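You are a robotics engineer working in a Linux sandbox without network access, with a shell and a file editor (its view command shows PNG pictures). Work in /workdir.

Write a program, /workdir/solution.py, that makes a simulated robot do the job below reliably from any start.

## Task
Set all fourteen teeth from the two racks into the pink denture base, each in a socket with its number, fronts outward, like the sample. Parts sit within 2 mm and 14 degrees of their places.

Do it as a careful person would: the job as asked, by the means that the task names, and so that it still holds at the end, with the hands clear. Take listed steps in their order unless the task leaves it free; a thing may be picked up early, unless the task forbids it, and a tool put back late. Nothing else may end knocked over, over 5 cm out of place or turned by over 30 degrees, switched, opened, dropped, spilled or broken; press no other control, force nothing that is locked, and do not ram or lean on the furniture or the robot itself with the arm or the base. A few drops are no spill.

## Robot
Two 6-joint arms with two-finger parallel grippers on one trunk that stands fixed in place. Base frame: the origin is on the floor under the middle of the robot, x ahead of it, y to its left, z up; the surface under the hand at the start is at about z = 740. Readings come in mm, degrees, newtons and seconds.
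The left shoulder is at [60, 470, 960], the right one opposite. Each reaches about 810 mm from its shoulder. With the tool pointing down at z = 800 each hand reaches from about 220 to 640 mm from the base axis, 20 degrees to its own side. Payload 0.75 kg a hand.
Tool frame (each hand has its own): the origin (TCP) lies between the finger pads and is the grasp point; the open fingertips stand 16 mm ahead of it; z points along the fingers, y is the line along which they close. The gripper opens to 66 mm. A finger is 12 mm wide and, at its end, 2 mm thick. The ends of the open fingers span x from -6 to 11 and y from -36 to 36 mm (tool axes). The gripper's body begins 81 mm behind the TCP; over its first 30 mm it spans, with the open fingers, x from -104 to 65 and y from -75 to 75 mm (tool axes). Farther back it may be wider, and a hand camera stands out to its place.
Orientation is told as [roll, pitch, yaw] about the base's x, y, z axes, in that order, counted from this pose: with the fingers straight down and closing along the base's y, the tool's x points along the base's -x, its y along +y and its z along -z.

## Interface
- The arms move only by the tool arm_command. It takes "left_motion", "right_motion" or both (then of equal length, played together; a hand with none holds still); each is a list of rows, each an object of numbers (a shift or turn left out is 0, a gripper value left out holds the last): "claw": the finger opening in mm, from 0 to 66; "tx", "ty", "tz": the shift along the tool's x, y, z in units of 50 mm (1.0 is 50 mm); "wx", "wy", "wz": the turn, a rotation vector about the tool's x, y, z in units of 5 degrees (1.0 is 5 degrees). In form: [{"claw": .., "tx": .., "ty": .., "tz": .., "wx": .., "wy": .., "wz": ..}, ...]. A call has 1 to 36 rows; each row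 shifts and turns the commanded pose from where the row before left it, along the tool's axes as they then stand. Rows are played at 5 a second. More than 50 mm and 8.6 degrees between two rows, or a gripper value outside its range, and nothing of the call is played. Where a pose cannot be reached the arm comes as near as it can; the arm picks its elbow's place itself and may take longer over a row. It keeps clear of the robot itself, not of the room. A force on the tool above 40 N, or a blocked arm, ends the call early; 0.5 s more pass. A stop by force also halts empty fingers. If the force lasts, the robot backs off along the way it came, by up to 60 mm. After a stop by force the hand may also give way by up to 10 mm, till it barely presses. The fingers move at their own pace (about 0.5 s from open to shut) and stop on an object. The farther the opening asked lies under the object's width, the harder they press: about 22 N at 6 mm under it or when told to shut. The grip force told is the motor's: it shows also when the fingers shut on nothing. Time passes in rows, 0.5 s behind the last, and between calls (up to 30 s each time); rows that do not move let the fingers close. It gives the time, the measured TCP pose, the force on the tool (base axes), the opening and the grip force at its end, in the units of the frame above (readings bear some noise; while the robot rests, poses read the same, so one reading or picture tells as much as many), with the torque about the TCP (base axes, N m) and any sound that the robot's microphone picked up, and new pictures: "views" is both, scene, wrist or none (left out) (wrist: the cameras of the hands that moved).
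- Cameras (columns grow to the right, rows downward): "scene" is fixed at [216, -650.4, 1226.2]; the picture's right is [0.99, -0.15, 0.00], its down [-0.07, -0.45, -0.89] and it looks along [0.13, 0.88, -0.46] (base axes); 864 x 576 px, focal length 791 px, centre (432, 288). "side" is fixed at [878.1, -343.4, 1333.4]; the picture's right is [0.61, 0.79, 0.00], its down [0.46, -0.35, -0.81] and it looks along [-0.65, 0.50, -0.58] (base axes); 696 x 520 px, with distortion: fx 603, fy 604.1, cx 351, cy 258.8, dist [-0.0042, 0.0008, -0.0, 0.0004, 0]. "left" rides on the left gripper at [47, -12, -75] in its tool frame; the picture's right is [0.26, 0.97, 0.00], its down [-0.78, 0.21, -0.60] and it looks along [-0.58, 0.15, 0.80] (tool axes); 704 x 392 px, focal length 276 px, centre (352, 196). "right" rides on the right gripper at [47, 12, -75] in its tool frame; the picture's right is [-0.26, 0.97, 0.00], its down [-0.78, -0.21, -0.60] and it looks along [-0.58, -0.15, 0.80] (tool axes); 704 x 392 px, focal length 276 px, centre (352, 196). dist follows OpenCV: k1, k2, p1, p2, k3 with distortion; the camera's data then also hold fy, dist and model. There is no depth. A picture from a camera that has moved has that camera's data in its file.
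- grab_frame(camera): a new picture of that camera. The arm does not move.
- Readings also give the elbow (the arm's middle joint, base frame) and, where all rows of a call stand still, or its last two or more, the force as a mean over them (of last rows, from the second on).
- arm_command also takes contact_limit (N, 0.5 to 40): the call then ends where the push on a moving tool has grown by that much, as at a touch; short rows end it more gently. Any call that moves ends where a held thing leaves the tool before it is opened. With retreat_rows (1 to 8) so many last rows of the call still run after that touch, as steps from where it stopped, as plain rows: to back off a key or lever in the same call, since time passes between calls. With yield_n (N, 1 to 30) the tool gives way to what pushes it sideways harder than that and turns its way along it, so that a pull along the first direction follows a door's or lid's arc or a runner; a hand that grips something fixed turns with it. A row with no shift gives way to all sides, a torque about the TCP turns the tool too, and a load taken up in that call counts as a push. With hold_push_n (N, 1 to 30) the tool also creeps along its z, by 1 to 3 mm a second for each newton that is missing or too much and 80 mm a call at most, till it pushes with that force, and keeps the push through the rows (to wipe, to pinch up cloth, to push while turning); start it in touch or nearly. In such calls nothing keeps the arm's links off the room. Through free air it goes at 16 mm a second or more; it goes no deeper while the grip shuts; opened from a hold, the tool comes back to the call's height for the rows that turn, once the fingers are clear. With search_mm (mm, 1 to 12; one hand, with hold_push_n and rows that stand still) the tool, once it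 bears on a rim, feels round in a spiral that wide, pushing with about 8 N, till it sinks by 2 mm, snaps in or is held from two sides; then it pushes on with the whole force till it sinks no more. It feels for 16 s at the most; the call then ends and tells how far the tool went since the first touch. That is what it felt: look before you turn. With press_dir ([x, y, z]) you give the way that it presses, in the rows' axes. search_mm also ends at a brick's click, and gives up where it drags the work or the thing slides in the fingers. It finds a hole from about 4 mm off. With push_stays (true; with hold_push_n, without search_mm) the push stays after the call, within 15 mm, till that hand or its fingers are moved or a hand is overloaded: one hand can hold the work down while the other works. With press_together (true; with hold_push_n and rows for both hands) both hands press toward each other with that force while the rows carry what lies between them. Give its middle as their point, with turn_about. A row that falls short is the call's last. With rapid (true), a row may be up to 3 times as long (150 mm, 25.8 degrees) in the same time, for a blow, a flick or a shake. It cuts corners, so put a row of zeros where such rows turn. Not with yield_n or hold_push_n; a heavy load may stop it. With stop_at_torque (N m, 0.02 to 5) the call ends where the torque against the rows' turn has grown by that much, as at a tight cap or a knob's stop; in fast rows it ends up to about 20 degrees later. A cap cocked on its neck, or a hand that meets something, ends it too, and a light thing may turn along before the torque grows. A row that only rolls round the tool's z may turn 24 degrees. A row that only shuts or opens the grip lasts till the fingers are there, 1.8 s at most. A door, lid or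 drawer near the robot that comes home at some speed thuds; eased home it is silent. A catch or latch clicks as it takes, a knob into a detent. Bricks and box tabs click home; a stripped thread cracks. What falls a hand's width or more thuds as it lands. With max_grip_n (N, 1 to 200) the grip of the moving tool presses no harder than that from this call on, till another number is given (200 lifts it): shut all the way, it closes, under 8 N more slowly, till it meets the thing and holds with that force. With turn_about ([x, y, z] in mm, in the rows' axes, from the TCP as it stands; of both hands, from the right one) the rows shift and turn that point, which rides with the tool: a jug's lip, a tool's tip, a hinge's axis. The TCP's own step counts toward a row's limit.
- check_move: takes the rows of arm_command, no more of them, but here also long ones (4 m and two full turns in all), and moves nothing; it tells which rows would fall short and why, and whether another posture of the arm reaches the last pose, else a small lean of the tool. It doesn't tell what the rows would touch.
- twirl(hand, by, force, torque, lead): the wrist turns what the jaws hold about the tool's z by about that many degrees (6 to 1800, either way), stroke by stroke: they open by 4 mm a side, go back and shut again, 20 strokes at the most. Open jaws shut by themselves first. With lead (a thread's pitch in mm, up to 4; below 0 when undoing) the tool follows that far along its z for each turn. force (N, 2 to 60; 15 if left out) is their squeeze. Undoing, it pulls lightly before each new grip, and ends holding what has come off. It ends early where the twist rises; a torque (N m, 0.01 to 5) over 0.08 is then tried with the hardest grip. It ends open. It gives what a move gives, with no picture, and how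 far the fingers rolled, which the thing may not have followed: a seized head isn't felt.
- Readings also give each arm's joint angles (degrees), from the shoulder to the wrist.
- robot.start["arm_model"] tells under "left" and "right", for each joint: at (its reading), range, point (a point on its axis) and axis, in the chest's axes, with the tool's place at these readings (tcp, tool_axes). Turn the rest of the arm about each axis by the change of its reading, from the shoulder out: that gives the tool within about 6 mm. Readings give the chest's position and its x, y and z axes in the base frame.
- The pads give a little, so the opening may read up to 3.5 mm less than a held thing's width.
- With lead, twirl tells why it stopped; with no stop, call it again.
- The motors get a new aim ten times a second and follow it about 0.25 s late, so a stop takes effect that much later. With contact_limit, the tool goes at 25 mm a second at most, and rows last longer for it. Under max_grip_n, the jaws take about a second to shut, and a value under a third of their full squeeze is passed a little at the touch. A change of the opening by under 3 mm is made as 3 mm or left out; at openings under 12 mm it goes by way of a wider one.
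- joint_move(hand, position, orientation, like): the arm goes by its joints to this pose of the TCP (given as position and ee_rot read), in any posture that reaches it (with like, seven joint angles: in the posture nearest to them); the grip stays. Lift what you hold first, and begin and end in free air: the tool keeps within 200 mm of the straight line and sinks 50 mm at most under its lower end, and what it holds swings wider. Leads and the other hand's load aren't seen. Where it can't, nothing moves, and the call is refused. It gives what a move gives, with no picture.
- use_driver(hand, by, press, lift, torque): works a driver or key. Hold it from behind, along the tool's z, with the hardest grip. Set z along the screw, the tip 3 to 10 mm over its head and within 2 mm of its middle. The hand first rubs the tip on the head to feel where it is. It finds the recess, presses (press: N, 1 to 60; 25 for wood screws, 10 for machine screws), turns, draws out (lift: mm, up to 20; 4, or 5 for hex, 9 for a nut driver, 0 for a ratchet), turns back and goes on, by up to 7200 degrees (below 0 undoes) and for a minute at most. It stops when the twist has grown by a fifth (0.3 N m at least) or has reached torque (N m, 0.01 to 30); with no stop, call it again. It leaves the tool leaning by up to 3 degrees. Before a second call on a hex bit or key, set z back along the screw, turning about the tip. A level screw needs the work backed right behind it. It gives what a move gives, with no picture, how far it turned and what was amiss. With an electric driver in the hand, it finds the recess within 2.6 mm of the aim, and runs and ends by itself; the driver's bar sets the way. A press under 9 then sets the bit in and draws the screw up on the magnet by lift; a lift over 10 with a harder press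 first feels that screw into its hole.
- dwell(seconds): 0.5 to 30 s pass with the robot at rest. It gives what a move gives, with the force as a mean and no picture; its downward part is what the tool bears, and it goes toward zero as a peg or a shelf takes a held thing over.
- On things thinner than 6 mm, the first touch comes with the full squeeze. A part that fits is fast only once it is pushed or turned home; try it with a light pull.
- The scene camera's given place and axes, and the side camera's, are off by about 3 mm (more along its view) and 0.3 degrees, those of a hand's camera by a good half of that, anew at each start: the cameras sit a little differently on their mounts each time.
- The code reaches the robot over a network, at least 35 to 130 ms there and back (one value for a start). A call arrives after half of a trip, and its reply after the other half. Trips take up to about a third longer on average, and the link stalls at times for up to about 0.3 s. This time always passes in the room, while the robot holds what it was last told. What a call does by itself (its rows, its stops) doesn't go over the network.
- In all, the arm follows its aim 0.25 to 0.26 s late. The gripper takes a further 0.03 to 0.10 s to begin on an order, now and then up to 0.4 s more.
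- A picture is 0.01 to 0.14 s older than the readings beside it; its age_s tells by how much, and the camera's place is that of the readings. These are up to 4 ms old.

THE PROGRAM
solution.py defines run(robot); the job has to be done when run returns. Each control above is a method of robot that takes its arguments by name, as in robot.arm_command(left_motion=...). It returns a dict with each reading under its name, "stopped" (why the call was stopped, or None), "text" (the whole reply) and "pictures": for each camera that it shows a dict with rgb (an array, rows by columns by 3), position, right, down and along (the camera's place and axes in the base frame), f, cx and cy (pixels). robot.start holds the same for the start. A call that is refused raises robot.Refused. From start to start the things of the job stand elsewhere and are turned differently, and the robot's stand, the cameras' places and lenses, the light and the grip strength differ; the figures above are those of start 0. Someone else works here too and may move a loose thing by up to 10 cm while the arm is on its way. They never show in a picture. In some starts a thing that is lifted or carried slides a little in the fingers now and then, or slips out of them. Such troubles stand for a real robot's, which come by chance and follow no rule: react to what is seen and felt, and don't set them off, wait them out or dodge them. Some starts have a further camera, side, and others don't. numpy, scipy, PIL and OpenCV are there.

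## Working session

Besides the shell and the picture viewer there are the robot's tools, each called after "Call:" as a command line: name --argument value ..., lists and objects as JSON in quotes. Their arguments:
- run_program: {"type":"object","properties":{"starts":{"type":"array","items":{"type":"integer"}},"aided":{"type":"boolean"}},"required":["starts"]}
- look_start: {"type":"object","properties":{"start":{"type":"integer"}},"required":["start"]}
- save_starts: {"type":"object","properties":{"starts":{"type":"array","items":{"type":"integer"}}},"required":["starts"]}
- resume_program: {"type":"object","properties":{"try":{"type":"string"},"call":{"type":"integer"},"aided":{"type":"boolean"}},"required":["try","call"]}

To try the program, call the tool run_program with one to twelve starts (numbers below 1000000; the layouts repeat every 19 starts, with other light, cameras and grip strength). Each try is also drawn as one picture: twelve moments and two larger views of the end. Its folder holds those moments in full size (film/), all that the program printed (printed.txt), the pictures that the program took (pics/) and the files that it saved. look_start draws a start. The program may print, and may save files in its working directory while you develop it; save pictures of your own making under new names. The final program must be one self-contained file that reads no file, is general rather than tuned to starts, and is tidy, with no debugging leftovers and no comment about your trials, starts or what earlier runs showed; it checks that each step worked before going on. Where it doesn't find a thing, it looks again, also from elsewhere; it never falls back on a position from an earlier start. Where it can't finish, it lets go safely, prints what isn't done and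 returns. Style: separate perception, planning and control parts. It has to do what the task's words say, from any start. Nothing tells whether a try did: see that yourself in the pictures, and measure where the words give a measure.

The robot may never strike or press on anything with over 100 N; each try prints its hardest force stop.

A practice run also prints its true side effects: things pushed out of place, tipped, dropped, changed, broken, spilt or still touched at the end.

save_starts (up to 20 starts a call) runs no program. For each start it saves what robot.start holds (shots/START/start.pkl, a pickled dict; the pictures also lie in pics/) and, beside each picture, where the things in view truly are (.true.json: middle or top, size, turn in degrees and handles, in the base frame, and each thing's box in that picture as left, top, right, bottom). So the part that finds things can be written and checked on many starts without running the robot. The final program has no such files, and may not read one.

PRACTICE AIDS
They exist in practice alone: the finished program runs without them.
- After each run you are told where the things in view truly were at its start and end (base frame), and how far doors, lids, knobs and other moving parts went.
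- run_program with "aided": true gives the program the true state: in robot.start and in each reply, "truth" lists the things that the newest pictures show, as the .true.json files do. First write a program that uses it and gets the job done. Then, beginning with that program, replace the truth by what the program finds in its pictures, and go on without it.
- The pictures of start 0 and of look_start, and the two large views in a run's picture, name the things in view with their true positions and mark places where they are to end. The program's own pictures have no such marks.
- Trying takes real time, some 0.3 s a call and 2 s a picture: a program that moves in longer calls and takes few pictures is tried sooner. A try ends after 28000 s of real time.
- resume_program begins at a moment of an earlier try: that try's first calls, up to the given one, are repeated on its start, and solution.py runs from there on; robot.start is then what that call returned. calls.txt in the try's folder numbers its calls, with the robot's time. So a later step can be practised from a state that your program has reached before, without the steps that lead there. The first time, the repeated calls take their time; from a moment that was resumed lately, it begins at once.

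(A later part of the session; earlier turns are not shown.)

```bash
cd /workdir; cat src/a_head.py src/b_parts.py src/bb_teeth.py src/c_view.py
```

```text
"""Set fourteen teeth into the numbered sockets of the pink denture base.

Each arm first calibrates its joints and hand camera against its own fingers, the base and
the teeth.  Every tooth is then recognised by fitting shape models to close views, taken by
the crown, measured again in the fingers, lowered into its socket and checked there.

Units are millimetres and degrees.  A pose is a 4 x 4 matrix; most helpers also take stacks of them.
"""
from collections import Counter
from contextlib import suppress
from copy import copy
from dataclasses import dataclass, field, replace
from functools import cached_property, partial
from itertools import islice

import cv2
import numpy as np
from scipy import ndimage
from scipy.optimize import least_squares, linear_sum_assignment
from scipy.spatial.transform import Rotation

# ======================================================================================
# Geometry
# ======================================================================================

UP = np.array([0.0, 0.0, 1.0])


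def pose(rotation=np.eye(3), position=(0, 0, 0)):
    count = np.broadcast_shapes(np.shape(rotation)[:-2], np.shape(position)[:-1])
    result = np.zeros(count + (4, 4))
    result[..., :3, :3], result[..., :3, 3], result[..., 3, 3] = rotation, position, 1
    return result


def shift(x, y, z):
    return pose(position=(x, y, z))


def turn(axis, degrees):
    """The pose of a turn about 'x', 'y' or 'z'."""
    angle = np.radians(degrees)
    a, b = {'x': (1, 2), 'y': (2, 0), 'z': (0, 1)}[axis]
    result = np.tile(np.eye(4), np.shape(angle) + (1, 1))
    result[..., a, a] = result[..., b, b] = np.cos(angle)
    result[..., b, a] = np.sin(angle)
    result[..., a, b] = -np.sin(angle)
    return result


def motion(step):
    """The pose of a shift step[:3] with the rotation vector step[3:]."""
    return pose(cv2.Rodrigues(np.radians(np.asarray(step[3:], float)))[0], step[:3])


def step_of(change):
    """The inverse of motion()."""
    return np.r_[change[:3, 3], Rotation.from_matrix(change[:3, :3]).as_rotvec(degrees=True)]


def inverse(frame):
    return pose(frame[..., :3, :3].swapaxes(-1, -2), -(frame[..., None, :3, 3] @ frame[..., :3, :3])[..., 0, :])


def carry(frame, points):
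    """Points given in a frame, seen from outside it."""
    origin = frame[..., :3, 3] if np.ndim(points) == 1 else frame[..., None, :3, 3]
    return np.asarray(points) @ frame[..., :3, :3].swapaxes(-1, -2) + origin


def standing(x, y, z, yaw):
    return shift(x, y, z) @ turn('z', yaw)


def heading(vector):
    return np.degrees(np.arctan2(vector[..., 1], vector[..., 0]))


def yaw_of(frame):
    return heading(frame[..., :2, 0] + frame[..., 1::-1, 1] * [1, -1])


def tilt_of(frame):
    return np.degrees(np.arccos(np.clip(frame[..., 2, 2], -1, 1)))


def wrap(degrees):
    return (degrees + 180) % 360 - 180


def length(vectors):
    return np.linalg.norm(vectors, axis=-1)


def unit(vectors):
    return vectors / np.maximum(length(vectors), 1e-9)[..., None]


def gap(a, b):
    """The level distance between two points."""
    return length(np.asarray(a)[..., :2] - np.asarray(b)[..., :2])


FINGERS_DOWN = turn('y', 180)


class Chain:
    """One arm's links.  Joints: azimuth, shoulder, elbow, forearm roll, wrist pitch, spin."""

    AXES = 'zyyzyz'
    LOWEST = np.array([-120, -70, 20, -100, 16, -169])      # a little inside the joints' stops
    HIGHEST = np.array([120, 78, 150, 100, 120, 169])

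    def __init__(self, model, chest):
        points = np.array(model['point'])
        shoulder, elbow, wrist = points[1], points[3], points[5]
        self.shoulder = shoulder + chest
        self.upper, self.fore = length(elbow - shoulder), length(wrist - elbow)
        self.hand = length(np.array(model['tcp']) - wrist)

    def frames(self, joints):
        """The frames behind the six joints, then the tool's; joints may be an array of rows."""
        frame, frames = shift(*self.shoulder), []
        for index, link in enumerate((0, self.upper, self.fore, 0, 0, self.hand)):
            frames.append(frame @ turn(self.AXES[index], joints[..., index]))
            frame = frames[-1] @ shift(0, 0, link)
        return frames + [frame]

    def tool(self, joints):
        return self.frames(joints)[-1]

    def jacobian(self, joints, point):
        """How far a point of the tool moves for each degree of each joint: (..., joint, xyz)."""
        *frames, tool = self.frames(joints)
        place = tool[..., :3, :3] @ point + tool[..., :3, 3]
        swings = [np.cross(frame[..., :3, 'xyz'.index(axis)], place - frame[..., :3, 3])
                  for frame, axis in zip(frames, self.AXES)]
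        return np.radians(np.stack(swings, axis=-2))

    def levers(self, joints):
        """The lever of the gripper's weight about each joint."""
        return -np.degrees(self.jacobian(joints, np.array([0.0, 0.0, -100.0]))[..., 2])

    def solve(self, tool):
        """The joints for a tool pose; beyond reach, those of the stretched arm."""
        wrist = tool[..., :3, 3] - self.hand * tool[..., :3, 2] - self.shoulder
        cosine = (length(wrist) ** 2 - self.upper ** 2 - self.fore ** 2) / (2 * self.upper * self.fore)
        elbow = np.arccos(np.clip(cosine, -1, 1))
        shoulder = (np.arctan2(length(wrist[..., :2]), wrist[..., 2])
                    - np.arctan2(self.fore * np.sin(elbow), self.upper + self.fore * np.cos(elbow)))
        azimuth, shoulder, elbow = heading(wrist), np.degrees(shoulder), np.degrees(elbow)
        rest = turn('y', -shoulder - elbow) @ turn('z', -azimuth) @ tool
        return np.stack([azimuth, shoulder, elbow, heading(rest[..., :, 2]), tilt_of(rest),
                         heading(rest[..., 2, :2] * [-1, 1])], -1)

    def allows(self, joints):
        return np.all((joints > self.LOWEST) & (joints < self.HIGHEST), axis=-1)


# ======================================================================================
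# Shapes of the parts
# ======================================================================================

TABLE_Z = 740.0
RIM_Z = TABLE_Z + 64.5      # the level of the sockets' rims
BASE_RADIUS = 50.0
PALATE_DEPTH = 9.5          # below the rims; the plate round the gum is lower still
RACK_Z = TABLE_Z + 13
SOCKET_DEPTH = 7.4
ROOT_LENGTH = 8.0

# One side of the arch, sockets 1 to 7, in the base's frame (origin level with the rims,
# front toward -y): x, y, yaw, depth, width at the front and at the back, kind of tooth.
SOCKET_TABLE = (
    (4.36, -23.98, 11.8, 5.66, 6.45, 3.73, 'central incisor'),
    (11.60, -21.02, 33.0, 4.99, 5.01, 2.95, 'lateral incisor'),
    (17.04, -16.00, 51.1, 6.22, 5.55, 3.45, 'canine'),
    (21.05, -9.55, 63.5, 6.83, 4.31, 4.31, 'premolar'),
    (23.89, -2.76, 70.9, 6.83, 4.31, 4.31, 'premolar'),
    (26.12, 5.82, 79.5, 8.05, 7.10, 7.10, 'molar'),
    (27.36, 16.11, 85.6, 8.05, 7.10, 7.10, 'molar'),
)
GUM_WIDTH = 13.5
GUM_END = (27.5, 23.0)

# One finger, in the tool's frame with y counted from its gripping edge: three corners of the
# tip, then the same three edges further back.
FINGER = np.array([[9.21, 0.0, 15.71], [9.21, 1.54, 15.71], [-0.68, 0.0, 15.71],
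                   [14.62, 2.31, -10.0], [14.62, 11.98, -10.0], [-9.48, 2.31, -10.0]])
FINGERTIP = np.array([4.3, 0.0, 15.7])      # the middle between the two tips
GRIP_POINT = FINGERTIP - (0, 0, 1.5)
WIDE_OPEN = 66.0
PAD_GIVE = 1.2      # by how much the opening reads less than a held tooth's width


def finger_corners(opening, side):
    return (FINGER + [0, opening / 2, 0]) * [1, side, 1]


def outline_fingers():
    """Points all over the outside of the shut fingers, and the side that each is on."""
    heights = np.array([15.7, 13, 10, 6, 0, -10, -20, -33, -46, -62])
    sections = [np.interp(-heights, (-15.7, 10, 20, 46, 62), limits) for limits in
                ((-0.7, -9.5, -14, -24, -24), (9.2, 14.6, 18, 26, 26), (0, 2.3, 3, 5, 5), (1.5, 12, 18, 32, 36))]
    rows = np.array([(x, side * y, z, 0, side, 0) for z, low, high, inner, outer in zip(heights, *sections)
                     for x in np.linspace(low, high, 7) for y in (inner, outer) for side in (1, -1)])
    return rows[:, :3], rows[:, 3:]


FINGER_POINTS, FINGER_SIDES = outline_fingers()
# Points on the undersides of the rest of the gripper: its rail, its camera, and the box at its back.
BODY_POINTS = np.array([(x, y, -68) for x in (-30, -10, 10, 30) for y in np.linspace(-76, 76, 9)]
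                       + [(x, y, z) for x, z in ((42, -70), (54, -63), (65, -73), (-55, -110), (-80, -108), (-104, -103))
                          for y in (-23, 0, 23)], float)


def finger_points(opening):
    return FINGER_POINTS + np.asarray(opening)[..., None, None] / 2 * FINGER_SIDES


@dataclass(eq=False)
class Socket:
    name: str
    kind: str
    frame: np.ndarray       # in the base's frame, like the tooth's but level with the rim
    rim: np.ndarray         # four corners, anticlockwise, in the base's frame

    @property
    def seat(self):
        """The pose of a seated tooth in the base's frame."""
        return self.frame @ shift(0, 0, -SOCKET_DEPTH)


def make_sockets():
    """The sockets in their order along the arch."""
    sockets = []
    for side, label in ((-1, 'left'), (1, 'right')):
        for number, (x, y, yaw, depth, front, back, kind) in list(enumerate(SOCKET_TABLE, 1))[::side]:
            frame = standing(side * x, y, 0, side * yaw)
            rim = np.array([[-front, -depth, 0], [front, -depth, 0], [back, depth, 0], [-back, depth, 0]]) / 2
            sockets.append(Socket(f'{number} {label}', kind, frame, carry(frame, rim)))
    return sockets


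SOCKETS = make_sockets()
GUM_LINE = np.array([(-GUM_END[0], GUM_END[1], 0), *(socket.frame[:3, 3] for socket in SOCKETS), (*GUM_END, 0)])


# Each crown is a blend of lumps with hollows cut out of it.  Both are rounded boxes: the middle's
# y and z, half width, half depth, height below and above the middle, squareness of the level and
# of the upright section, and how y leans with z.
CROWNS = {
    'central incisor': (
        [(-0.05, 11.94, 3.14, 2.84, 5.87, 3.37, 2.93, 3.29, 0.07),
         (-1.09, 13.44, 3.45, 1.09, 4.14, 3.3, 3.3, 2.75, -0.07)],
        [(3.33, 15.35, 5.09, 3.35, 6.56, 4.26, 2.99, 2.57, -0.13)]),
    'lateral incisor': (
        [(0.2, 11.84, 2.39, 3.04, 5.19, 3.31, 2.91, 3.54, 0.13),
         (-1.18, 13.48, 2.57, 1, 3.61, 2.79, 3.51, 2.91, 0.02)],
        [(4.58, 14.22, 4.85, 4.38, 5.72, 4.59, 2.95, 2.3, -0.14)]),
    'canine': (
        [(-0.32, 10.45, 3.03, 3.34, 4.24, 5.68, 2.31, 2.22, -0.11),
         (-0.87, 11.8, 3.07, 2.37, 4.54, 5.86, 2.34, 2.35, -0.08)],
        [(3.03, 16.64, 4.11, 2.2, 5.58, 3.59, 2.74, 2.5, -0.11)]),
    'premolar': (
        [(0, 11.17, 2.96, 4.1, 4.31, 4.53, 2.63, 2.69, 0)],
        [(0, 18.81, 100, 3.69, 5, 5, 1, 1, 0)]),
    'molar': (
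        [(0, 11.34, 4.49, 4.89, 4.54, 4.38, 2.97, 3.18, 0)],
        [(0, 18.77, 100, 5.44, 5, 5, 1, 1, 0),
         (0, 19.5, 6.63, 100, 5, 5, 1, 1, 0)]),
}
ROOT_PLAY = (1.12, 0.22)        # how far the root lies inside its socket's rim, at its tip and top


def rounded_box(x, y, z, numbers):
    """About how far the points of a grid are from the surface of a lump."""
    middle_y, middle_z, wide, deep, below, above, level, upright, lean = numbers
    y, z = y - middle_y - lean * (z - middle_z), z - middle_z
    size = (np.abs(x / wide) ** level + np.abs(y / deep) ** level) ** (upright / level)
    size = (size + np.abs(z / np.where(z < 0, below, above)) ** upright) ** (1 / upright)
    return (size - 1) / (length(np.stack(np.gradient(size, Shape.STEP), -1)) + 1e-3)


class Shape:
    """A kind of tooth.  Its frame is at the root's tip, with z up and the front toward -y."""

    STEP = 0.25
    CORNER = np.array([-6.5, -7.0, -1.5])
    COUNTS = np.array([53, 57, 87])

    def __init__(self, kind, lumps, hollows, cut=0.0):
        """cut is how much of the root is left out."""
        self.kind = kind
        self.period = 180 if 'molar' in kind else 360       # the turn after which it looks the same
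        x, y, z = np.ix_(*[low + self.STEP * np.arange(count) for low, count in zip(self.CORNER, self.COUNTS)])
        crown = -0.35 * np.logaddexp.reduce([-rounded_box(x, y, z, lump) / 0.35 for lump in lumps])
        for hollow in hollows:
            crown = 0.1 * np.logaddexp(crown / 0.1, -rounded_box(x, y, z, hollow) / 0.1)
        depth, front, back = next(row[3:6] for row in SOCKET_TABLE if row[6] == kind)
        slant = (back - front) / depth / 2
        sides = np.maximum((np.abs(x) - (front + back) / 4 - slant * y) / np.hypot(1, slant), np.abs(y) - depth / 2)
        walls = np.maximum(sides + np.interp(z, (0, ROOT_LENGTH), ROOT_PLAY), z - ROOT_LENGTH)
        self.distances = np.maximum(np.minimum(crown, walls), cut - z).astype(np.float32)
        normals = unit(np.stack(np.gradient(self.distances), -1))
        shelter = ndimage.gaussian_filter(np.clip(0.5 - self.distances / self.STEP, 0, 1), 1.0 / self.STEP)
        self.table = np.concatenate([self.distances[..., None], normals, shelter[..., None]], -1).reshape(-1, 5)

    @cached_property
    def surface(self):
        """Points all over the tooth."""
        cells = np.argwhere(np.abs(self.distances[::2, ::2, ::2]) < self.STEP) * 2
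        values = self.table[np.ravel_multi_index(cells.T, self.COUNTS)]
        return self.CORNER + cells * self.STEP - values[:, :1] * values[:, 1:4]

    @cached_property
    def height(self):
        return self.surface[:, 2].max()

    def cells(self, points):
        return np.clip((points - self.CORNER) / self.STEP, 0, self.COUNTS - 1.001)

    def lookup(self, points):
        """For each point: its distance from the surface, the normal, and how sheltered it is."""
        cells = self.cells(points)
        whole = cells.astype(int)
        strides = np.array([self.COUNTS[1] * self.COUNTS[2], self.COUNTS[2], 1])
        values = self.table[(np.indices((2, 2, 2)).T @ strides)[..., None] + whole @ strides]
        for share in (cells - whole).T[::-1, :, None].astype(np.float32):
            values = values[0] + share * (values[1] - values[0])
        return values

    def trace(self, origins, directions):
        """Follow rays: which come near the tooth, and how far it is to their first and deepest points."""
        with np.errstate(divide='ignore'):
            ends = (np.array([self.CORNER + 1, self.CORNER + self.COUNTS * self.STEP - 1])[:, None] - origins) / directions
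        near, far = ends.min(0).max(1), ends.max(0).min(1)
        rays = np.flatnonzero(far > near)
        origins, directions, near, far = origins[rays], directions[rays], near[rays], far[rays]

        def distances(along):
            cells = (self.cells(origins + along[..., None] * directions) + 0.5).astype(int)
            return self.distances[cells[..., 0], cells[..., 1], cells[..., 2]]

        along, first = near, near
        least = np.full(len(rays), 9.0)
        deepest = near
        for _ in range(22):
            distance = distances(along)
            first = np.where((distance < least) & (least > 0.0), along, first)
            deepest, least = np.where(distance < least, along, deepest), np.minimum(distance, least)
            along = np.minimum(along + np.maximum(0.85 * distance, 0.5), far)
        keep = least < 0.8
        rays, origins, directions, first, deepest = (item[keep] for item in (rays, origins, directions, first, deepest))
        for step in (0.4, 0.2):
            trials = deepest + np.array([[-step], [0], [step]])
            values = self.lookup((origins + trials[..., None] * directions).reshape(-1, 3))[:, 0].reshape(3, -1)
            deepest = trials[values.argmin(0), np.arange(len(rays))]
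        return rays, first, deepest


SHAPES = {kind: Shape(kind, *crown) for kind, crown in CROWNS.items()}
SEATED_SHAPES = {kind: Shape(kind, *crown, cut=SOCKET_DEPTH) for kind, crown in CROWNS.items()}


# ======================================================================================
# Perception: cameras and calibration
# ======================================================================================

def camera_pose(picture):
    axes = np.array([picture['right'], picture['down'], picture['along']], float).T
    return pose(Rotation.from_matrix(axes).as_matrix(), picture['position'])


class Calibration:
    """Where the tool and its camera truly are when the motors read certain joint angles."""

    # Expected size of: joint offsets, sag under load, shift and tilt of the shoulder, slip of the camera.
    SPREAD = np.array([2, 2, 2, 4, 4, 4] + [0.5] * 4 + [7, 7, 7, 0.3, 0.3] + [1.5] * 3 + [0.2] * 3, float)

    def __init__(self, chain, mount):
        self.chain, self.nominal_mount = chain, mount
        self.values = np.zeros(len(self.SPREAD))

    @property
    def mount(self):
        return self.nominal_mount @ motion(self.values[15:])

    @property
    def footing(self):
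        return shift(*self.chain.shoulder) @ motion(np.r_[self.values[10:15], 0]) @ shift(*-self.chain.shoulder)

    def joint_errors(self, joints):
        return self.values[:6] + np.r_[0, self.values[6:10], 0] * self.chain.levers(joints) / 500

    def tool(self, joints):
        return self.footing @ self.chain.tool(joints + self.joint_errors(joints))

    def solve(self, tool, rough=False):
        """The readings for a true pose; roughly, with the sag of an arm that reaches far."""
        joints = self.chain.solve(inverse(self.footing) @ tool)
        return joints - self.joint_errors(np.array([0, 70, 35, 0, 55, 0.0]) if rough else joints - self.values[:6])


class View:
    """A picture and the pose of its camera.  A hand's view also knows the arm's state."""

    def __init__(self, picture, calibration=None, joints=None, opening=None):
        self.rgb = np.asarray(picture['rgb'])
        self.focal = picture['f']
        self.centre = np.array([picture['cx'], picture['cy']]) - 0.5
        self.size = np.array(self.rgb.shape[1::-1])
        self.calibration, self.joints, self.opening = calibration, joints, opening
        self.tool, self.camera = None, camera_pose(picture)
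        self.relocate()

    def relocate(self):
        """Take up the calibration as it stands now."""
        if self.calibration:
            self.tool = self.calibration.tool(self.joints)
            self.camera = self.tool @ self.calibration.mount
            self.forget()

    def forget(self):
        """Free the images that were derived from the picture."""
        for name in ('finger_mask', 'colour', 'redness', 'pink', 'yellowness'):
            self.__dict__.pop(name, None)

    def from_frame(self, frame):
        """The same view with another frame for the world."""
        view = copy(self)
        view.camera = inverse(frame) @ self.camera
        return view

    def project(self, points, camera=None):
        camera = self.camera if camera is None else camera
        seen = (np.asarray(points) - camera[:3, 3]) @ camera[:3, :3]
        return self.centre + self.focal * seen[..., :2] / np.maximum(seen[..., 2:], 1e-3)

    def rays(self, pixels):
        slopes = (np.asarray(pixels) - self.centre) / self.focal
        return unit(np.concatenate([slopes, np.ones_like(slopes[..., :1])], -1) @ self.camera[:3, :3].T)

    def on_level(self, pixels, z):
        """Where the rays of some pixels meet a level plane."""
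        rays = self.rays(pixels)
        return self.camera[:3, 3] + rays * (z - self.camera[2, 3]) / np.minimum(rays[..., 2:], -1e-3)

    def scale_at(self, point):
        """Pixels for one millimetre at a point."""
        return self.focal / max((point - self.camera[:3, 3]) @ self.camera[:3, 2], 1.0)

    def shows(self, points, border=4):
        """Whether points are in the picture and not behind the hand's own fingers."""
        pixels = self.project(points)
        inside = np.all((pixels > border) & (pixels < self.size - border - 1), axis=-1)
        column, row = np.moveaxis(np.clip(pixels, 0, self.size - 1).astype(int), -1, 0)
        return inside & ~self.finger_mask[row, column]

    @cached_property
    def finger_mask(self):
        mask = np.zeros(self.rgb.shape[:2], np.uint8)
        for side in (1, -1) if self.calibration else ():
            corners = finger_corners(self.opening, side)
            far_ends = corners[3:] + 1.9 * (corners[3:] - corners[:3])
            outline = self.project(np.vstack([corners, far_ends]), self.calibration.mount)
            cv2.fillConvexPoly(mask, cv2.convexHull(np.round(outline).astype(np.int32)), 1)
        return cv2.dilate(mask, np.ones((3, 3), np.uint8)) > 0

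    @cached_property
    def colour(self):
        """The picture, balanced so that the table is about (1, 1, 1)."""
        pixels = self.rgb[::6, ::6].reshape(-1, 3).astype(np.float32) + 1
        brightness = pixels.sum(1) * (pixels[:, 0] < 1.22 * pixels[:, 1])
        pixels = pixels[brightness >= np.percentile(brightness, 75)]
        return (self.rgb / np.median(pixels, axis=0)).astype(np.float32)

    @cached_property
    def redness(self):
        smooth = cv2.GaussianBlur(self.colour, (0, 0), 0.6)
        return smooth[..., 0] - smooth[..., 1]

    @cached_property
    def pink(self):
        red, green, blue = np.moveaxis(cv2.GaussianBlur(self.colour, (0, 0), 0.8) + 0.03, -1, 0)
        return (red > 1.3 * green) & (blue > 0.93 * green) & (red > 0.12)

    @cached_property
    def yellowness(self):
        smooth = cv2.GaussianBlur(self.colour, (0, 0), 0.8) + 0.04
        return np.log(smooth[..., 1] / smooth[..., 2])


def sample(image, pixels):
    return ndimage.map_coordinates(image, [pixels[..., 1], pixels[..., 0]], order=1, mode='nearest')


def morphed(operation, image, radius):
    disc = cv2.getStructuringElement(cv2.MORPH_ELLIPSE, (2 * radius + 1, 2 * radius + 1))
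    return cv2.morphologyEx(image.astype(np.uint8) if image.dtype == bool else image, operation, disc)


grown, opened, closed = (partial(morphed, operation) for operation in (cv2.MORPH_DILATE, cv2.MORPH_OPEN, cv2.MORPH_CLOSE))


def find_edges(image, pixels, normals, reach, contrast):
    """The steepest rise of an image along each normal: where it is, and whether it is clear."""
    steps = np.arange(-reach - 1, reach + 1.01, 0.25)
    profiles = sample(image, pixels[:, None] + steps[:, None] * normals[:, None])
    rises, steps = profiles[:, 6:] - profiles[:, :-6], steps[3:-3]
    best = np.clip(rises.argmax(1), 1, len(steps) - 2)
    before, peak, after = (rises[np.arange(len(best)), best + offset] for offset in (-1, 0, 1))
    place = steps[best] + 0.25 * np.clip((before - after) / (2 * (before - 2 * peak + after) - 1e-9), -1, 1)
    return pixels + place[:, None] * normals, (peak > contrast) & (best > 1) & (best < len(steps) - 2)


@dataclass
class Edges:
    """Points of a model, and the edges that they were matched with in a view."""
    view: View
    points: np.ndarray
    pixels: np.ndarray
    normals: np.ndarray
    sought: int = 0     # how many of the model's points should have been visible

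    def errors(self, camera):
        """Distances in pixels, given the camera's pose in the model's frame."""
        return ((self.view.project(self.points, camera) - self.pixels) * self.normals).sum(1)


def finger_edges(view, reach):
    """Match the outline of the fingertips, which are black against whatever lies behind."""
    mount, points, normals = view.calibration.mount, [], []
    for side in (1, -1):
        corners = finger_corners(view.opening, side)
        outline = view.project(corners, mount)
        for a, b in ((1, 4), (0, 2), (2, 5)):
            normal = unit((outline[b] - outline[a])[::-1] * [1, -1])
            normal *= np.sign(normal @ (outline[a] - outline.mean(0)))
            if ((outline - outline[a]) @ normal).max() < 0.01:
                points.append(corners[a] + np.linspace(0.15, 0.75, 5)[:, None] * (corners[b] - corners[a]))
                normals.append(np.tile(normal, (5, 1)))
    points, normals = np.vstack(points), np.vstack(normals)
    grey = cv2.GaussianBlur(view.colour.mean(2), (0, 0), 0.6)
    pixels, clear = find_edges(grey, view.project(points, mount), normals, reach, 0.15)
    return Edges(view, points[clear], pixels[clear], normals[clear])


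@dataclass
class Evidence:
    """What the arms are calibrated against."""
    fingers: list = field(default_factory=list)     # Edges of the fingertips
    rims: list = field(default_factory=list)        # Edges of the sockets
    base: np.ndarray = field(default_factory=lambda: np.eye(4))
    marks: np.ndarray = field(default_factory=lambda: np.zeros((0, 3)))     # points on the teeth
    levels: list = field(default_factory=list)      # for each mark, its height and how sure that is
    spots: list = field(default_factory=list)       # (view, indices of marks, their pixels)

    def add_mark(self, mark, level, views, pixels):
        self.spots += [(view, [len(self.marks)], pixel) for view, pixel in zip(views, pixels)]
        self.marks = np.vstack([self.marks, mark])
        self.levels.append(level)

    def calibrate(self):
        """Adjust the arms' calibrations, the base's pose and the marks to all that was seen."""
        views = list(dict.fromkeys([edges.view for edges in self.fingers + self.rims]
                                   + [view for view, _, _ in self.spots]))
        arms = list(dict.fromkeys(view.calibration for view in views))
        groups = [[view for view in views if view.calibration is arm] for arm in arms]
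        free = len(arms) * len(Calibration.SPREAD)
        heights, doubts = np.reshape(self.levels, (-1, 2)).T

        def unpack(x):
            for arm, values in zip(arms, np.split(x[:free], len(arms))):
                arm.values = values * Calibration.SPREAD
            return (self.base @ standing(x[free], x[free + 1], 0, x[free + 2]),
                    self.marks + x[free + 3:].reshape(-1, 3))

        def cost(x):
            base, marks = unpack(x)
            to_base, cameras, mounts = inverse(base), {}, {arm: arm.mount for arm in arms}
            for arm, group in zip(arms, groups):
                cameras.update(zip(group, arm.tool(np.array([view.joints for view in group])) @ mounts[arm]))
            misfit = np.concatenate(
                [edges.errors(mounts[edges.view.calibration]) / 0.4 for edges in self.fingers]
                + [edges.errors(to_base @ cameras[edges.view]) / 2 for edges in self.rims]
                + [(view.project(marks[which], cameras[view]) - pixels).ravel() / 0.45
                   for view, which, pixels in self.spots])
            return np.r_[misfit / (1 + misfit ** 2 / 4) ** 0.4, x[:free], (marks[:, 2] - heights) / doubts,
                         x[free:] / 50]

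        start = np.concatenate([arm.values / Calibration.SPREAD for arm in arms] + [np.zeros(3 + self.marks.size)])
        self.base, self.marks = unpack(least_squares(cost, start, max_nfev=12).x)
        for view in views:
            view.relocate()
```

```bash
cd /workdir; cat src/p_job.py
```

```text
# ======================================================================================
# Control: the job
# ======================================================================================

class Job:
    """Finds the teeth and sets them one by one, checking each step and recovering from what goes wrong."""

    MOST_STEPS = 120
    MOST_SEARCHES = 3       # in a row, without finding a tooth

    def __init__(self, robot):
        self.arms = [Arm(robot, hand) for hand in ('left', 'right')]
        self.bench = self.planner = None
        self.arm = self.arms[0]     # the arm at work; the other is parked
        self.carrying = None        # the move of the tooth in the hand, with its hold as measured
        self.decoys = []            # ivory spots that proved not to be teeth
        self.clue = None            # the place where a tooth has just gone missing
        self.base_lost = False
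        self.searches = 0

    def use(self, arm):
        if arm is not self.arm:
            self.arm.park()
        self.arm = arm

    def use_nearest(self, place):
        """Take the arm nearest to a place, unless the one at work is nearly as near."""
        self.use(min(self.arms, key=lambda arm: gap(arm.chain.shoulder, place) - 25 * (arm is self.arm)))

    # ---- Finding the teeth

    def examine(self, place, kinds=tuple(SHAPES), least=3):
        """Look closely at a place; a tooth recognised there joins the loose ones and is returned with its views."""
        bench, sightings, views, tooth = self.bench, [], [], None
        self.use_nearest(place)
        self.decoys.append(place)
        for joints in islice(viewpoints(self.arm, place, Ground(bench), 40), 6):
            views.append(self.arm.look_from(joints, 40))
            sightings.append((views[-1], ivory_spots(views[-1])))
            if len(views) >= least:
                spot = locate_spot(sightings, place, 14)
                if spot is None:
                    break
                matches, unexplained = recognise(views, spot, kinds, bench.teeth_round(spot))
                lead = lead_of(matches)
                tooth = replace(matches[0], lead=lead) if unexplained < (0.3 if lead > 1.15 else 0.22) else None
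                note('examined', matches[0].shape.kind, matches[0].middle, 'yaw %.0f tilt %.0f' % (yaw_of(matches[0].frame), tilt_of(matches[0].frame)), len(views), 'u %.2f lead %.2f' % (unexplained, lead), 'dz %.1f' % (spot[2] - SPOT_Z), true_of(matches[0].middle))  #DEV
                if unexplained > 0.45 or (tooth and lead > 1.25):
                    break
        keep('examine', views=views, place=place, tooth=tooth)  #DEV
        for view in views:
            view.forget()
        if tooth:
            self.decoys.pop()
            self.searches = 0
            bench.loose = [other for other in bench.loose if length(other.middle - tooth.middle) > 4] + [tooth]
            if tilt_of(tooth.frame) < 10:
                bench.places.append(tooth.frame[:3, 3])
        return tooth, views

    def examine_spots(self, sightings, least):
        """Examine the promising ivory spots of some views till no tooth is missing; the teeth found, with their views."""
        bench, found = self.bench, []
        places = bench.promising_spots(sightings, least)
        while places := [place for place in places if bench.missing_kinds() and all(
                gap(place, other) > 11 for other in self.decoys + [tooth.middle for tooth in bench.loose])]:
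            distances = [gap(place, self.arm.tool[:3, 3]) for place in places[:len(bench.missing_kinds())]]
            found.append(self.examine(places.pop(int(np.argmin(distances)))))
        return [(tooth, views) for tooth, views in found if tooth]

    def review(self):
        """Where more teeth of a kind are known than there can be, look at them all again."""
        bench = self.bench
        for kind in bench.surplus_kinds():
            for tooth in [tooth for tooth in bench.loose if tooth.shape.kind == kind]:
                bench.loose.remove(tooth)
                self.examine(tooth.middle, least=5)
        for kind in bench.surplus_kinds():
            weakest = min((tooth for tooth in bench.loose if tooth.shape.kind == kind), key=lambda tooth: tooth.lead)
            bench.loose.remove(weakest)
            if bench.missing_kinds():
                self.examine(weakest.middle, set(bench.missing_kinds()), 5)

    def prepare(self):
        """Calibrate, map the table and recognise the teeth, which then serve to calibrate more finely."""
        for arm in self.arms:
            arm.jump(arm.parked)
        evidence, sightings = look_round(self.arms)
        bench = self.bench = Bench(evidence.base, *map_table([view for view, _ in sightings]))
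        bench.places = [bench.base[:3, 3], *evidence.marks[bench.bareness()[map_cells(evidence.marks)] > 8]]
        note('base', evidence.base[:3, 3], yaw_of(evidence.base), len(bench.places))  #DEV
        found = [(tooth, views) for tooth, views in self.examine_spots(sightings, 0.1) if tilt_of(tooth.frame) < 10]
        for tooth, views in found:
            evidence.add_mark(tooth.middle, (TABLE_Z + tooth.shape.height / 2, 0.1), views,
                              [view.project(tooth.middle) + offset for view, offset in zip(views, tooth.offsets)])
        evidence.calibrate()
        bench.base = evidence.base
        for (tooth, _), mark in zip(found[::-1], evidence.marks[::-1]):
            tooth.expected = shift(*mark - tooth.middle) @ tooth.expected
        self.planner = Planner(self.arms, bench)
        self.review()
        self.clue = bench.base[:3, 3]
        note('base', evidence.base[:3, 3], yaw_of(evidence.base), 'missing', bench.missing_kinds())  #DEV
        keep('bench', racks=bench.racks, things=bench.things, base=evidence.base)  #DEV

    def search(self):
        """Look for the teeth that are not accounted for: near the last clue, on the base, and all over the table."""
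        bench, clue, self.clue = self.bench, self.clue, None
        note('search', clue, bench.missing_kinds())  #DEV
        self.decoys = self.decoys * (self.searches == 0)
        self.searches += 1
        twist, least = (0, 100, -100)[self.searches % 3], 0.5 - 0.4 * self.searches
        if clue is not None:
            self.use_nearest(clue)
            self.examine_spots([(view, ivory_spots(view)) for view in look_over(self.arm, clue)], least)
        if bench.missing_kinds():
            self.inspect([], 3)
        for arm in sorted(self.arms, key=lambda arm: arm is not self.arm):
            if bench.missing_kinds():
                self.use(arm)
                self.examine_spots([(view, ivory_spots(view)) for view in survey(arm, twist)], least)
        self.review()

    # ---- The base

    def sight(self, view):
        """The base's pose in a view that should show it."""
        bench = self.bench
        base, agreement = fit_base(view, bench.base, (1.5, 1.5, 0.7, 0.1, 0.1, 0.5), filled=bench.filled)
        note('sight', '%.2f' % agreement, step_of(inverse(bench.base) @ base))  #DEV
        if agreement < 0.3:
            other, better = sight_base(view, base[:3, 3], 130, bench.filled)
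            note('resight', '%.2f' % agreement, '%.2f' % better, None if other is None else step_of(inverse(bench.base) @ other))  #DEV
            moved = better > agreement + 0.08 and length(step_of(inverse(base) @ levelled(other))[[0, 1, 5]]) > 2
            if moved or agreement < 0.08:
                self.base_lost = True
                raise Trouble('the base is no longer where it was')
        return base

    def refind_base(self):
        """Look for the base round its last place, then measure its pose closely."""
        bench = self.bench
        if not self.carrying:
            self.use_nearest(bench.base[:3, 3])
        views = look_over(self.arm, bench.base[:3, 3])
        for within in (170, 30):
            base, agreement = max((sight_base(view, bench.base[:3, 3], within, bench.filled) for view in views),
                                  key=lambda fit: fit[1], default=(None, 0))
            if agreement < 0.12:
                raise Trouble('the base was not found again')
            bench.base = levelled(base)
            stations = islice(viewpoints(self.arm, bench.base[:3, 3], Ground(bench), WIDE_OPEN, 135, 0.36), 2)
            views = map(self.arm.look_from, stations)
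        note('base again', bench.base[:3, 3], yaw_of(bench.base), agreement)  #DEV
        self.base_lost = False

    def inspect(self, sockets, least):
        """Look at the base from several sides, most closely at some sockets; whether all on it is in order.

        Sockets whose teeth do not sit right count as empty again, and a tooth astray as loose.
        """
        bench, views, wrong, stray = self.bench, [], [], None
        self.use_nearest(bench.base[:3, 3])
        bases = []  #DEV
        for joints in islice(viewpoints(self.arm, bench.base[:3, 3], Ground(bench), WIDE_OPEN, 125, 0.36), 5):
            view = self.arm.look_from(joints)
            views.append(view.from_frame(self.sight(view)))
            bases.append(view.camera @ inverse(views[-1].camera))  #DEV
            if len(views) >= least:
                wrong = [socket for socket in bench.filled if crown_share(views, socket, bench.filled) < 0.62
                         or (socket in sockets and seat_height(views, socket, bench.filled) > 1.8)]
                stray = find_stray(views, bench.filled)
                note('seats', [(s.name, '%.2f %.1f' % (crown_share(views, s, bench.filled), seat_height(views, s, bench.filled))) for s in bench.filled if s in sockets or s in wrong], 'stray', stray, true_of(carry(bench.base @ sockets[0].seat, (0, 0, 8))) if sockets else '')  #DEV
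                if not wrong and stray is None:
                    break
        keep('inspect', views=views, bases=bases, filled=[socket.name for socket in bench.filled])  #DEV
        bench.filled = [socket for socket in bench.filled if socket not in wrong]
        bench.loose = [tooth for tooth in bench.loose if not bench.on_base(tooth.middle)]
        if wrong or stray is not None:
            self.recognise_stray(views)
            self.clue = bench.base[:3, 3]
        return len(views) >= least and not wrong

    def recognise_stray(self, views):
        """Add a tooth that some views, in the base's frame, show astray on it to the loose ones."""
        bench = self.bench
        place, kinds = find_stray(views, bench.filled), set(bench.missing_kinds())
        if place is not None and kinds:
            views = [view.from_frame(inverse(bench.base)) for view in views]
            matches, unexplained = recognise(views, carry(bench.base, place), kinds, crowns_in(bench.filled, bench.base))
            note('stray', matches[0].shape.kind, matches[0].middle, 'yaw %.0f tilt %.0f' % (yaw_of(matches[0].frame), tilt_of(matches[0].frame)), 'u %.2f lead %.2f' % (unexplained, lead_of(matches)), true_of(matches[0].middle))  #DEV
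            socket = bench.socket_under(matches[0])
            if socket is not None:
                bench.filled.append(socket)
            elif unexplained < 0.5:
                bench.loose.append(matches[0])

    # ---- Handling a tooth

    def confirm(self, tooth):
        """Correct a loose tooth's pose by how the hand now sees it."""
        view, bench = self.arm.view(), self.bench
        match, unexplained = look_again(view, tooth, bench.teeth_round(tooth.middle))
        note('confirm', 'u %.2f' % unexplained, match.change)  #DEV
        keep('confirm', views=[view], tooth=match)  #DEV
        if unexplained > (0.6 if bench.on_base(tooth.middle) else 0.38):
            bench.loose.remove(tooth)
            raise Trouble(f'the {tooth.shape.kind} is no longer where it was')
        tooth.expected, tooth.change = match.frame, np.zeros(6)

    def measure(self, view):
        """Update the hold of the tooth in the hand."""
        hold = self.carrying.hold
        if view.opening < 1.5:
            raise Trouble(f'the {hold.shape.kind} has left the fingers')
        spread = (0.7, 0.3, 0.25, 2, 2, 4) if hold.blind else (0.8, 0.35, 0.25, 8, 10, 6)
        match, unexplained = fit_in_hand(view, hold.shape, inverse(hold.tool), spread)
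        note('in hand', 'u %.2f' % unexplained, match.change, 'tip', match.frame[:3, 3] - match.expected[:3, 3], 'w', view.opening, 'tilt %.0f' % tilt_of(view.tool @ match.frame), true_of(carry(view.tool @ match.frame, (0, 0, hold.shape.height / 2)), True))  #DEV
        keep('hand', views=[view], tooth=match)  #DEV
        if unexplained < 0.4:
            self.carrying.hold = Hold(hold.shape, inverse(match.frame), view.opening + PAD_GIVE)

    def surround(self, tooth, hold):
        """Bring the open fingers down round a tooth: beside a lying one, till they touch what it lies on."""
        arm, goal, lies = self.arm, tooth.frame @ hold.tool, tilt_of(tooth.frame) >= 45
        above = 5 * lies * arm.slope(GRIP_POINT)
        arm.glide(shift(*above) @ goal, 5)
        beside, _ = arm.settle(GRIP_POINT, carry(goal, GRIP_POINT) + above, 0.6, 1.5 if lies else 0.7, arm.slope(GRIP_POINT) if lies else UP)
        if lies:
            arm.sink(GRIP_POINT, carry(goal, GRIP_POINT)[2] - 0.5, 3)
        note('settled', carry(arm.tool, GRIP_POINT) - carry(goal, GRIP_POINT))  #DEV
        if beside > 1.6 or abs(carry(arm.tool, GRIP_POINT) - carry(goal, GRIP_POINT))[2] > (2.8 if lies else 1.6):
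            raise Trouble(f'the fingers could not be brought round the {tooth.shape.kind}')

    def take(self, move):
        """Pick a loose tooth up."""
        arm, tooth, hold = move.arm, move.tooth, move.hold
        note('-----', tooth.shape.kind, tooth.middle, 'for', move.socket.name, arm.hand, 'lean %.0f skew %.0f' % (hold.lean, hold.skew), 'rolling' * bool(hold.rolling), 'w %.1f' % hold.width)  #DEV
        self.use(arm)
        self.bench.failures.append(tooth.frame @ hold.tool)
        arm.travel(arm.calibration.solve(shift(0, 0, 45) @ tooth.frame @ hold.tool), opening=hold.approach)
        arm.glide(shift(0, 0, 16) @ tooth.frame @ hold.tool, 12, look=True)
        self.confirm(tooth)
        self.surround(tooth, hold)
        self.confirm(tooth)
        hold = centred(tooth.shape, (inverse(tooth.frame) @ arm.tool)[None])[0]
        self.bench.loose.remove(tooth)
        arm.grip(0)
        if abs(arm.opening + PAD_GIVE - hold.width) > 2.2:
            note('widths', arm.opening, hold.width)  #DEV
            arm.grip(move.hold.approach)
            raise Trouble(f'the fingers did not close properly on the {tooth.shape.kind}')
        self.carrying = replace(move, hold=hold)
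        self.bench.failures.pop()
        arm.rise(30, look=True)
        self.measure(arm.view())

    def lay_down(self, frame):
        """Lower the tooth in the hand till it touches the table, and let go; where it then is."""
        arm, hold = self.arm, self.carrying.hold
        note('put down', frame[:3, 3], 'yaw %.0f tilt %.0f' % (yaw_of(frame), tilt_of(frame)))  #DEV
        surface = carry(frame, hold.shape.surface)
        foot = carry(inverse(frame @ hold.tool), surface[surface[:, 2].argmin()])
        arm.travel(arm.calibration.solve(shift(0, 0, 45) @ frame @ hold.tool))
        arm.glide(shift(0, 0, 5) @ frame @ hold.tool, 12)
        arm.sink(foot, surface[:, 2].min() - 3, 4)
        place = carry(arm.tool @ inverse(hold.tool), (0, 0, 10))
        note('down', carry(arm.tool, foot), 'tilt %.1f' % tilt_of(arm.tool @ inverse(hold.tool)))  #DEV
        arm.grip(arm.opening + 10)
        self.carrying = None
        arm.rise(40)
        return place

    def put_down(self, frame):
        """Put the tooth in the hand on the table, and see how it has come to rest."""
        kind = self.carrying.hold.shape.kind
        self.clue = self.lay_down(frame)
        self.examine(self.clue, [kind])

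    def line_up(self, mouth):
        """Measure tooth and base, and bring the one over a mouth of the other; the base's pose, or None."""
        arm, bench, socket = self.arm, self.bench, self.carrying.socket
        joints = base_lookout(arm, arm.calibration.solve(bench.base @ mouth @ self.carrying.hold.tool)[5], bench)
        if joints is None:
            return None
        view = arm.look_from(joints)
        self.measure(view)
        base, hold = self.sight(view), self.carrying.hold
        note('free', '%.2f' % crown_share([view.from_frame(base)], socket, bench.filled))  #DEV
        if (crown_share([view.from_frame(base)], socket, bench.filled) > 0.6
                or strain([arm], shift(0, 0, 15) @ base @ mouth @ hold.tool)[0] == np.inf):
            return None
        arm.travel(arm.calibration.solve(shift(0, 0, 24) @ base @ mouth @ hold.tool))
        arm.glide(shift(0, 0, 14) @ base @ mouth @ hold.tool, look=True)
        view = arm.view()
        nearer, agreement = fit_base(view, base, (0.6, 0.6, 0.3, 0.05, 0.05, 0.1), (2, 1.5), bench.filled,
                                     [(hold.shape, inverse(base) @ arm.tool @ inverse(hold.tool))])
        note('hover', '%.2f' % agreement, step_of(inverse(base) @ nearer))  #DEV
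        keep('hover', views=[view], base=nearer, held=inverse(hold.tool), socket=socket.name)  #DEV
        return nearer if agreement > 0.2 else base

    def enter(self, base, mouth):
        """Lower the tooth in the hand into a mouth, feeling round if it lands on the rim; whether it is in."""
        arm, hold, misses = self.arm, self.carrying.hold, []
        tip, centre = inverse(hold.tool)[:3, 3], (base @ mouth)[:3, 3]
        shut, parted = room_to_sink(hold, mouth, self.bench.filled)
        arm.settle(tip, centre + 14 * UP, 0.9, 3)
        while len(misses) < 4:
            above = next_aim(misses) + 3.2 * arm.slope(tip) - 0.4 * (arm.slope(tip) - UP)
            arm.glide(shift(*above) @ base @ mouth @ hold.tool, 4)
            arm.settle(tip, centre + above, 0.35, 1.3, arm.slope(tip))
            start = carry(arm.tool, tip) - centre  #DEV
            arm.sink(tip, centre[2] - np.clip(shut + 0.5, 3, 6))
            offset = carry(arm.tool, tip) - centre
            note('sunk', start, '->', offset, 'room %.1f %.1f' % (shut, parted), arm.opening)  #DEV
            if -offset[2] > np.clip(shut - 0.8, 2.2, 3.2):
                arm.settle(tip, centre - min(-offset[2], max(parted, 2.5)) * UP, 1.3, 1.0, tries=3)
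                note('letting go', carry(arm.tool, tip) - centre)  #DEV
                keep('deep', views=[arm.view()], base=base, held=inverse(hold.tool), socket=self.carrying.socket.name)  #DEV
                return True
            misses.append(offset)
        arm.rise(25)
        return False

    def set_in(self, mouth):
        """Set the tooth in the hand into a mouth of its socket and check it; False if it is still in the hand."""
        arm, socket = self.arm, self.carrying.socket
        base = self.line_up(mouth)
        if base is None or not self.enter(base, mouth):
            return False
        arm.grip(arm.opening + RELEASE)
        self.carrying = None
        self.bench.filled.append(socket)
        arm.rise(26, 7)
        self.inspect([socket], 2)
        return True

    def deliver(self):
        """Bring the tooth in the hand to its socket, or else to a place where it can be taken better."""
        for straight_on in (True, True, True, False):
            mouth, rest = self.planner.destination(self.carrying, straight_on)
            if rest is not None:
                self.put_down(rest)
                return None if straight_on else self.inspect([], 3)
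            if mouth is not None and self.set_in(mouth):
                return None
        return self.put_down(self.carrying.tooth.frame)

    def withdraw(self):
        """Bring the arms back into free air, and note a tooth that has left the fingers."""
        self.clue = carry(self.arm.tool, FINGERTIP)
        for arm in self.arms:
            with suppress(Trouble, arm.robot.Refused):
                if carry(arm.tool, FINGERTIP)[2] < TRAVEL_Z + 20:
                    arm.rise(40)
            with suppress(Trouble, arm.robot.Refused):
                arm.park()
        if self.arm.opening < 1.5:
            self.carrying = None
        self.arm.holding = self.carrying is not None

    # ---- The whole

    def step(self):
        """Do the next thing; False when there is nothing more to do."""
        if self.planner is None:
            self.prepare()
        elif self.base_lost:
            self.refind_base()
        elif self.carrying:
            self.deliver()
        elif len(self.bench.filled) == len(SOCKETS):
            return not self.inspect(SOCKETS, 4)
        elif self.clue is not None and self.bench.missing_kinds():
            self.search()
        elif self.bench.loose and (move := self.planner.next_move()):
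            self.clue = None
            self.take(move)
        elif self.searches < self.MOST_SEARCHES:
            self.bench.loose = []
            self.search()
        else:
            return False
        return True

    def work(self):
        for _ in range(self.MOST_STEPS):
            try:
                if not self.step():
                    break
            except (Trouble, self.arm.robot.Refused) as trouble:
                note('TROUBLE', trouble)  #DEV
                print(f'Recovering: {trouble}.')
                self.withdraw()

    def finish(self):
        """Leave the hands empty and clear, and tell what is not done."""
        if self.carrying:
            with suppress(Trouble, self.arm.robot.Refused):
                self.lay_down(self.carrying.tooth.frame)
        self.withdraw()
        empty = [socket.name for socket in SOCKETS if self.bench is None or socket not in self.bench.filled]
        print(f'Not done: no tooth is set in socket {", ".join(empty)}.' if empty else 'All fourteen teeth are set.')


def run(robot):
    job = Job(robot)
    job.work()
    job.finish()
```

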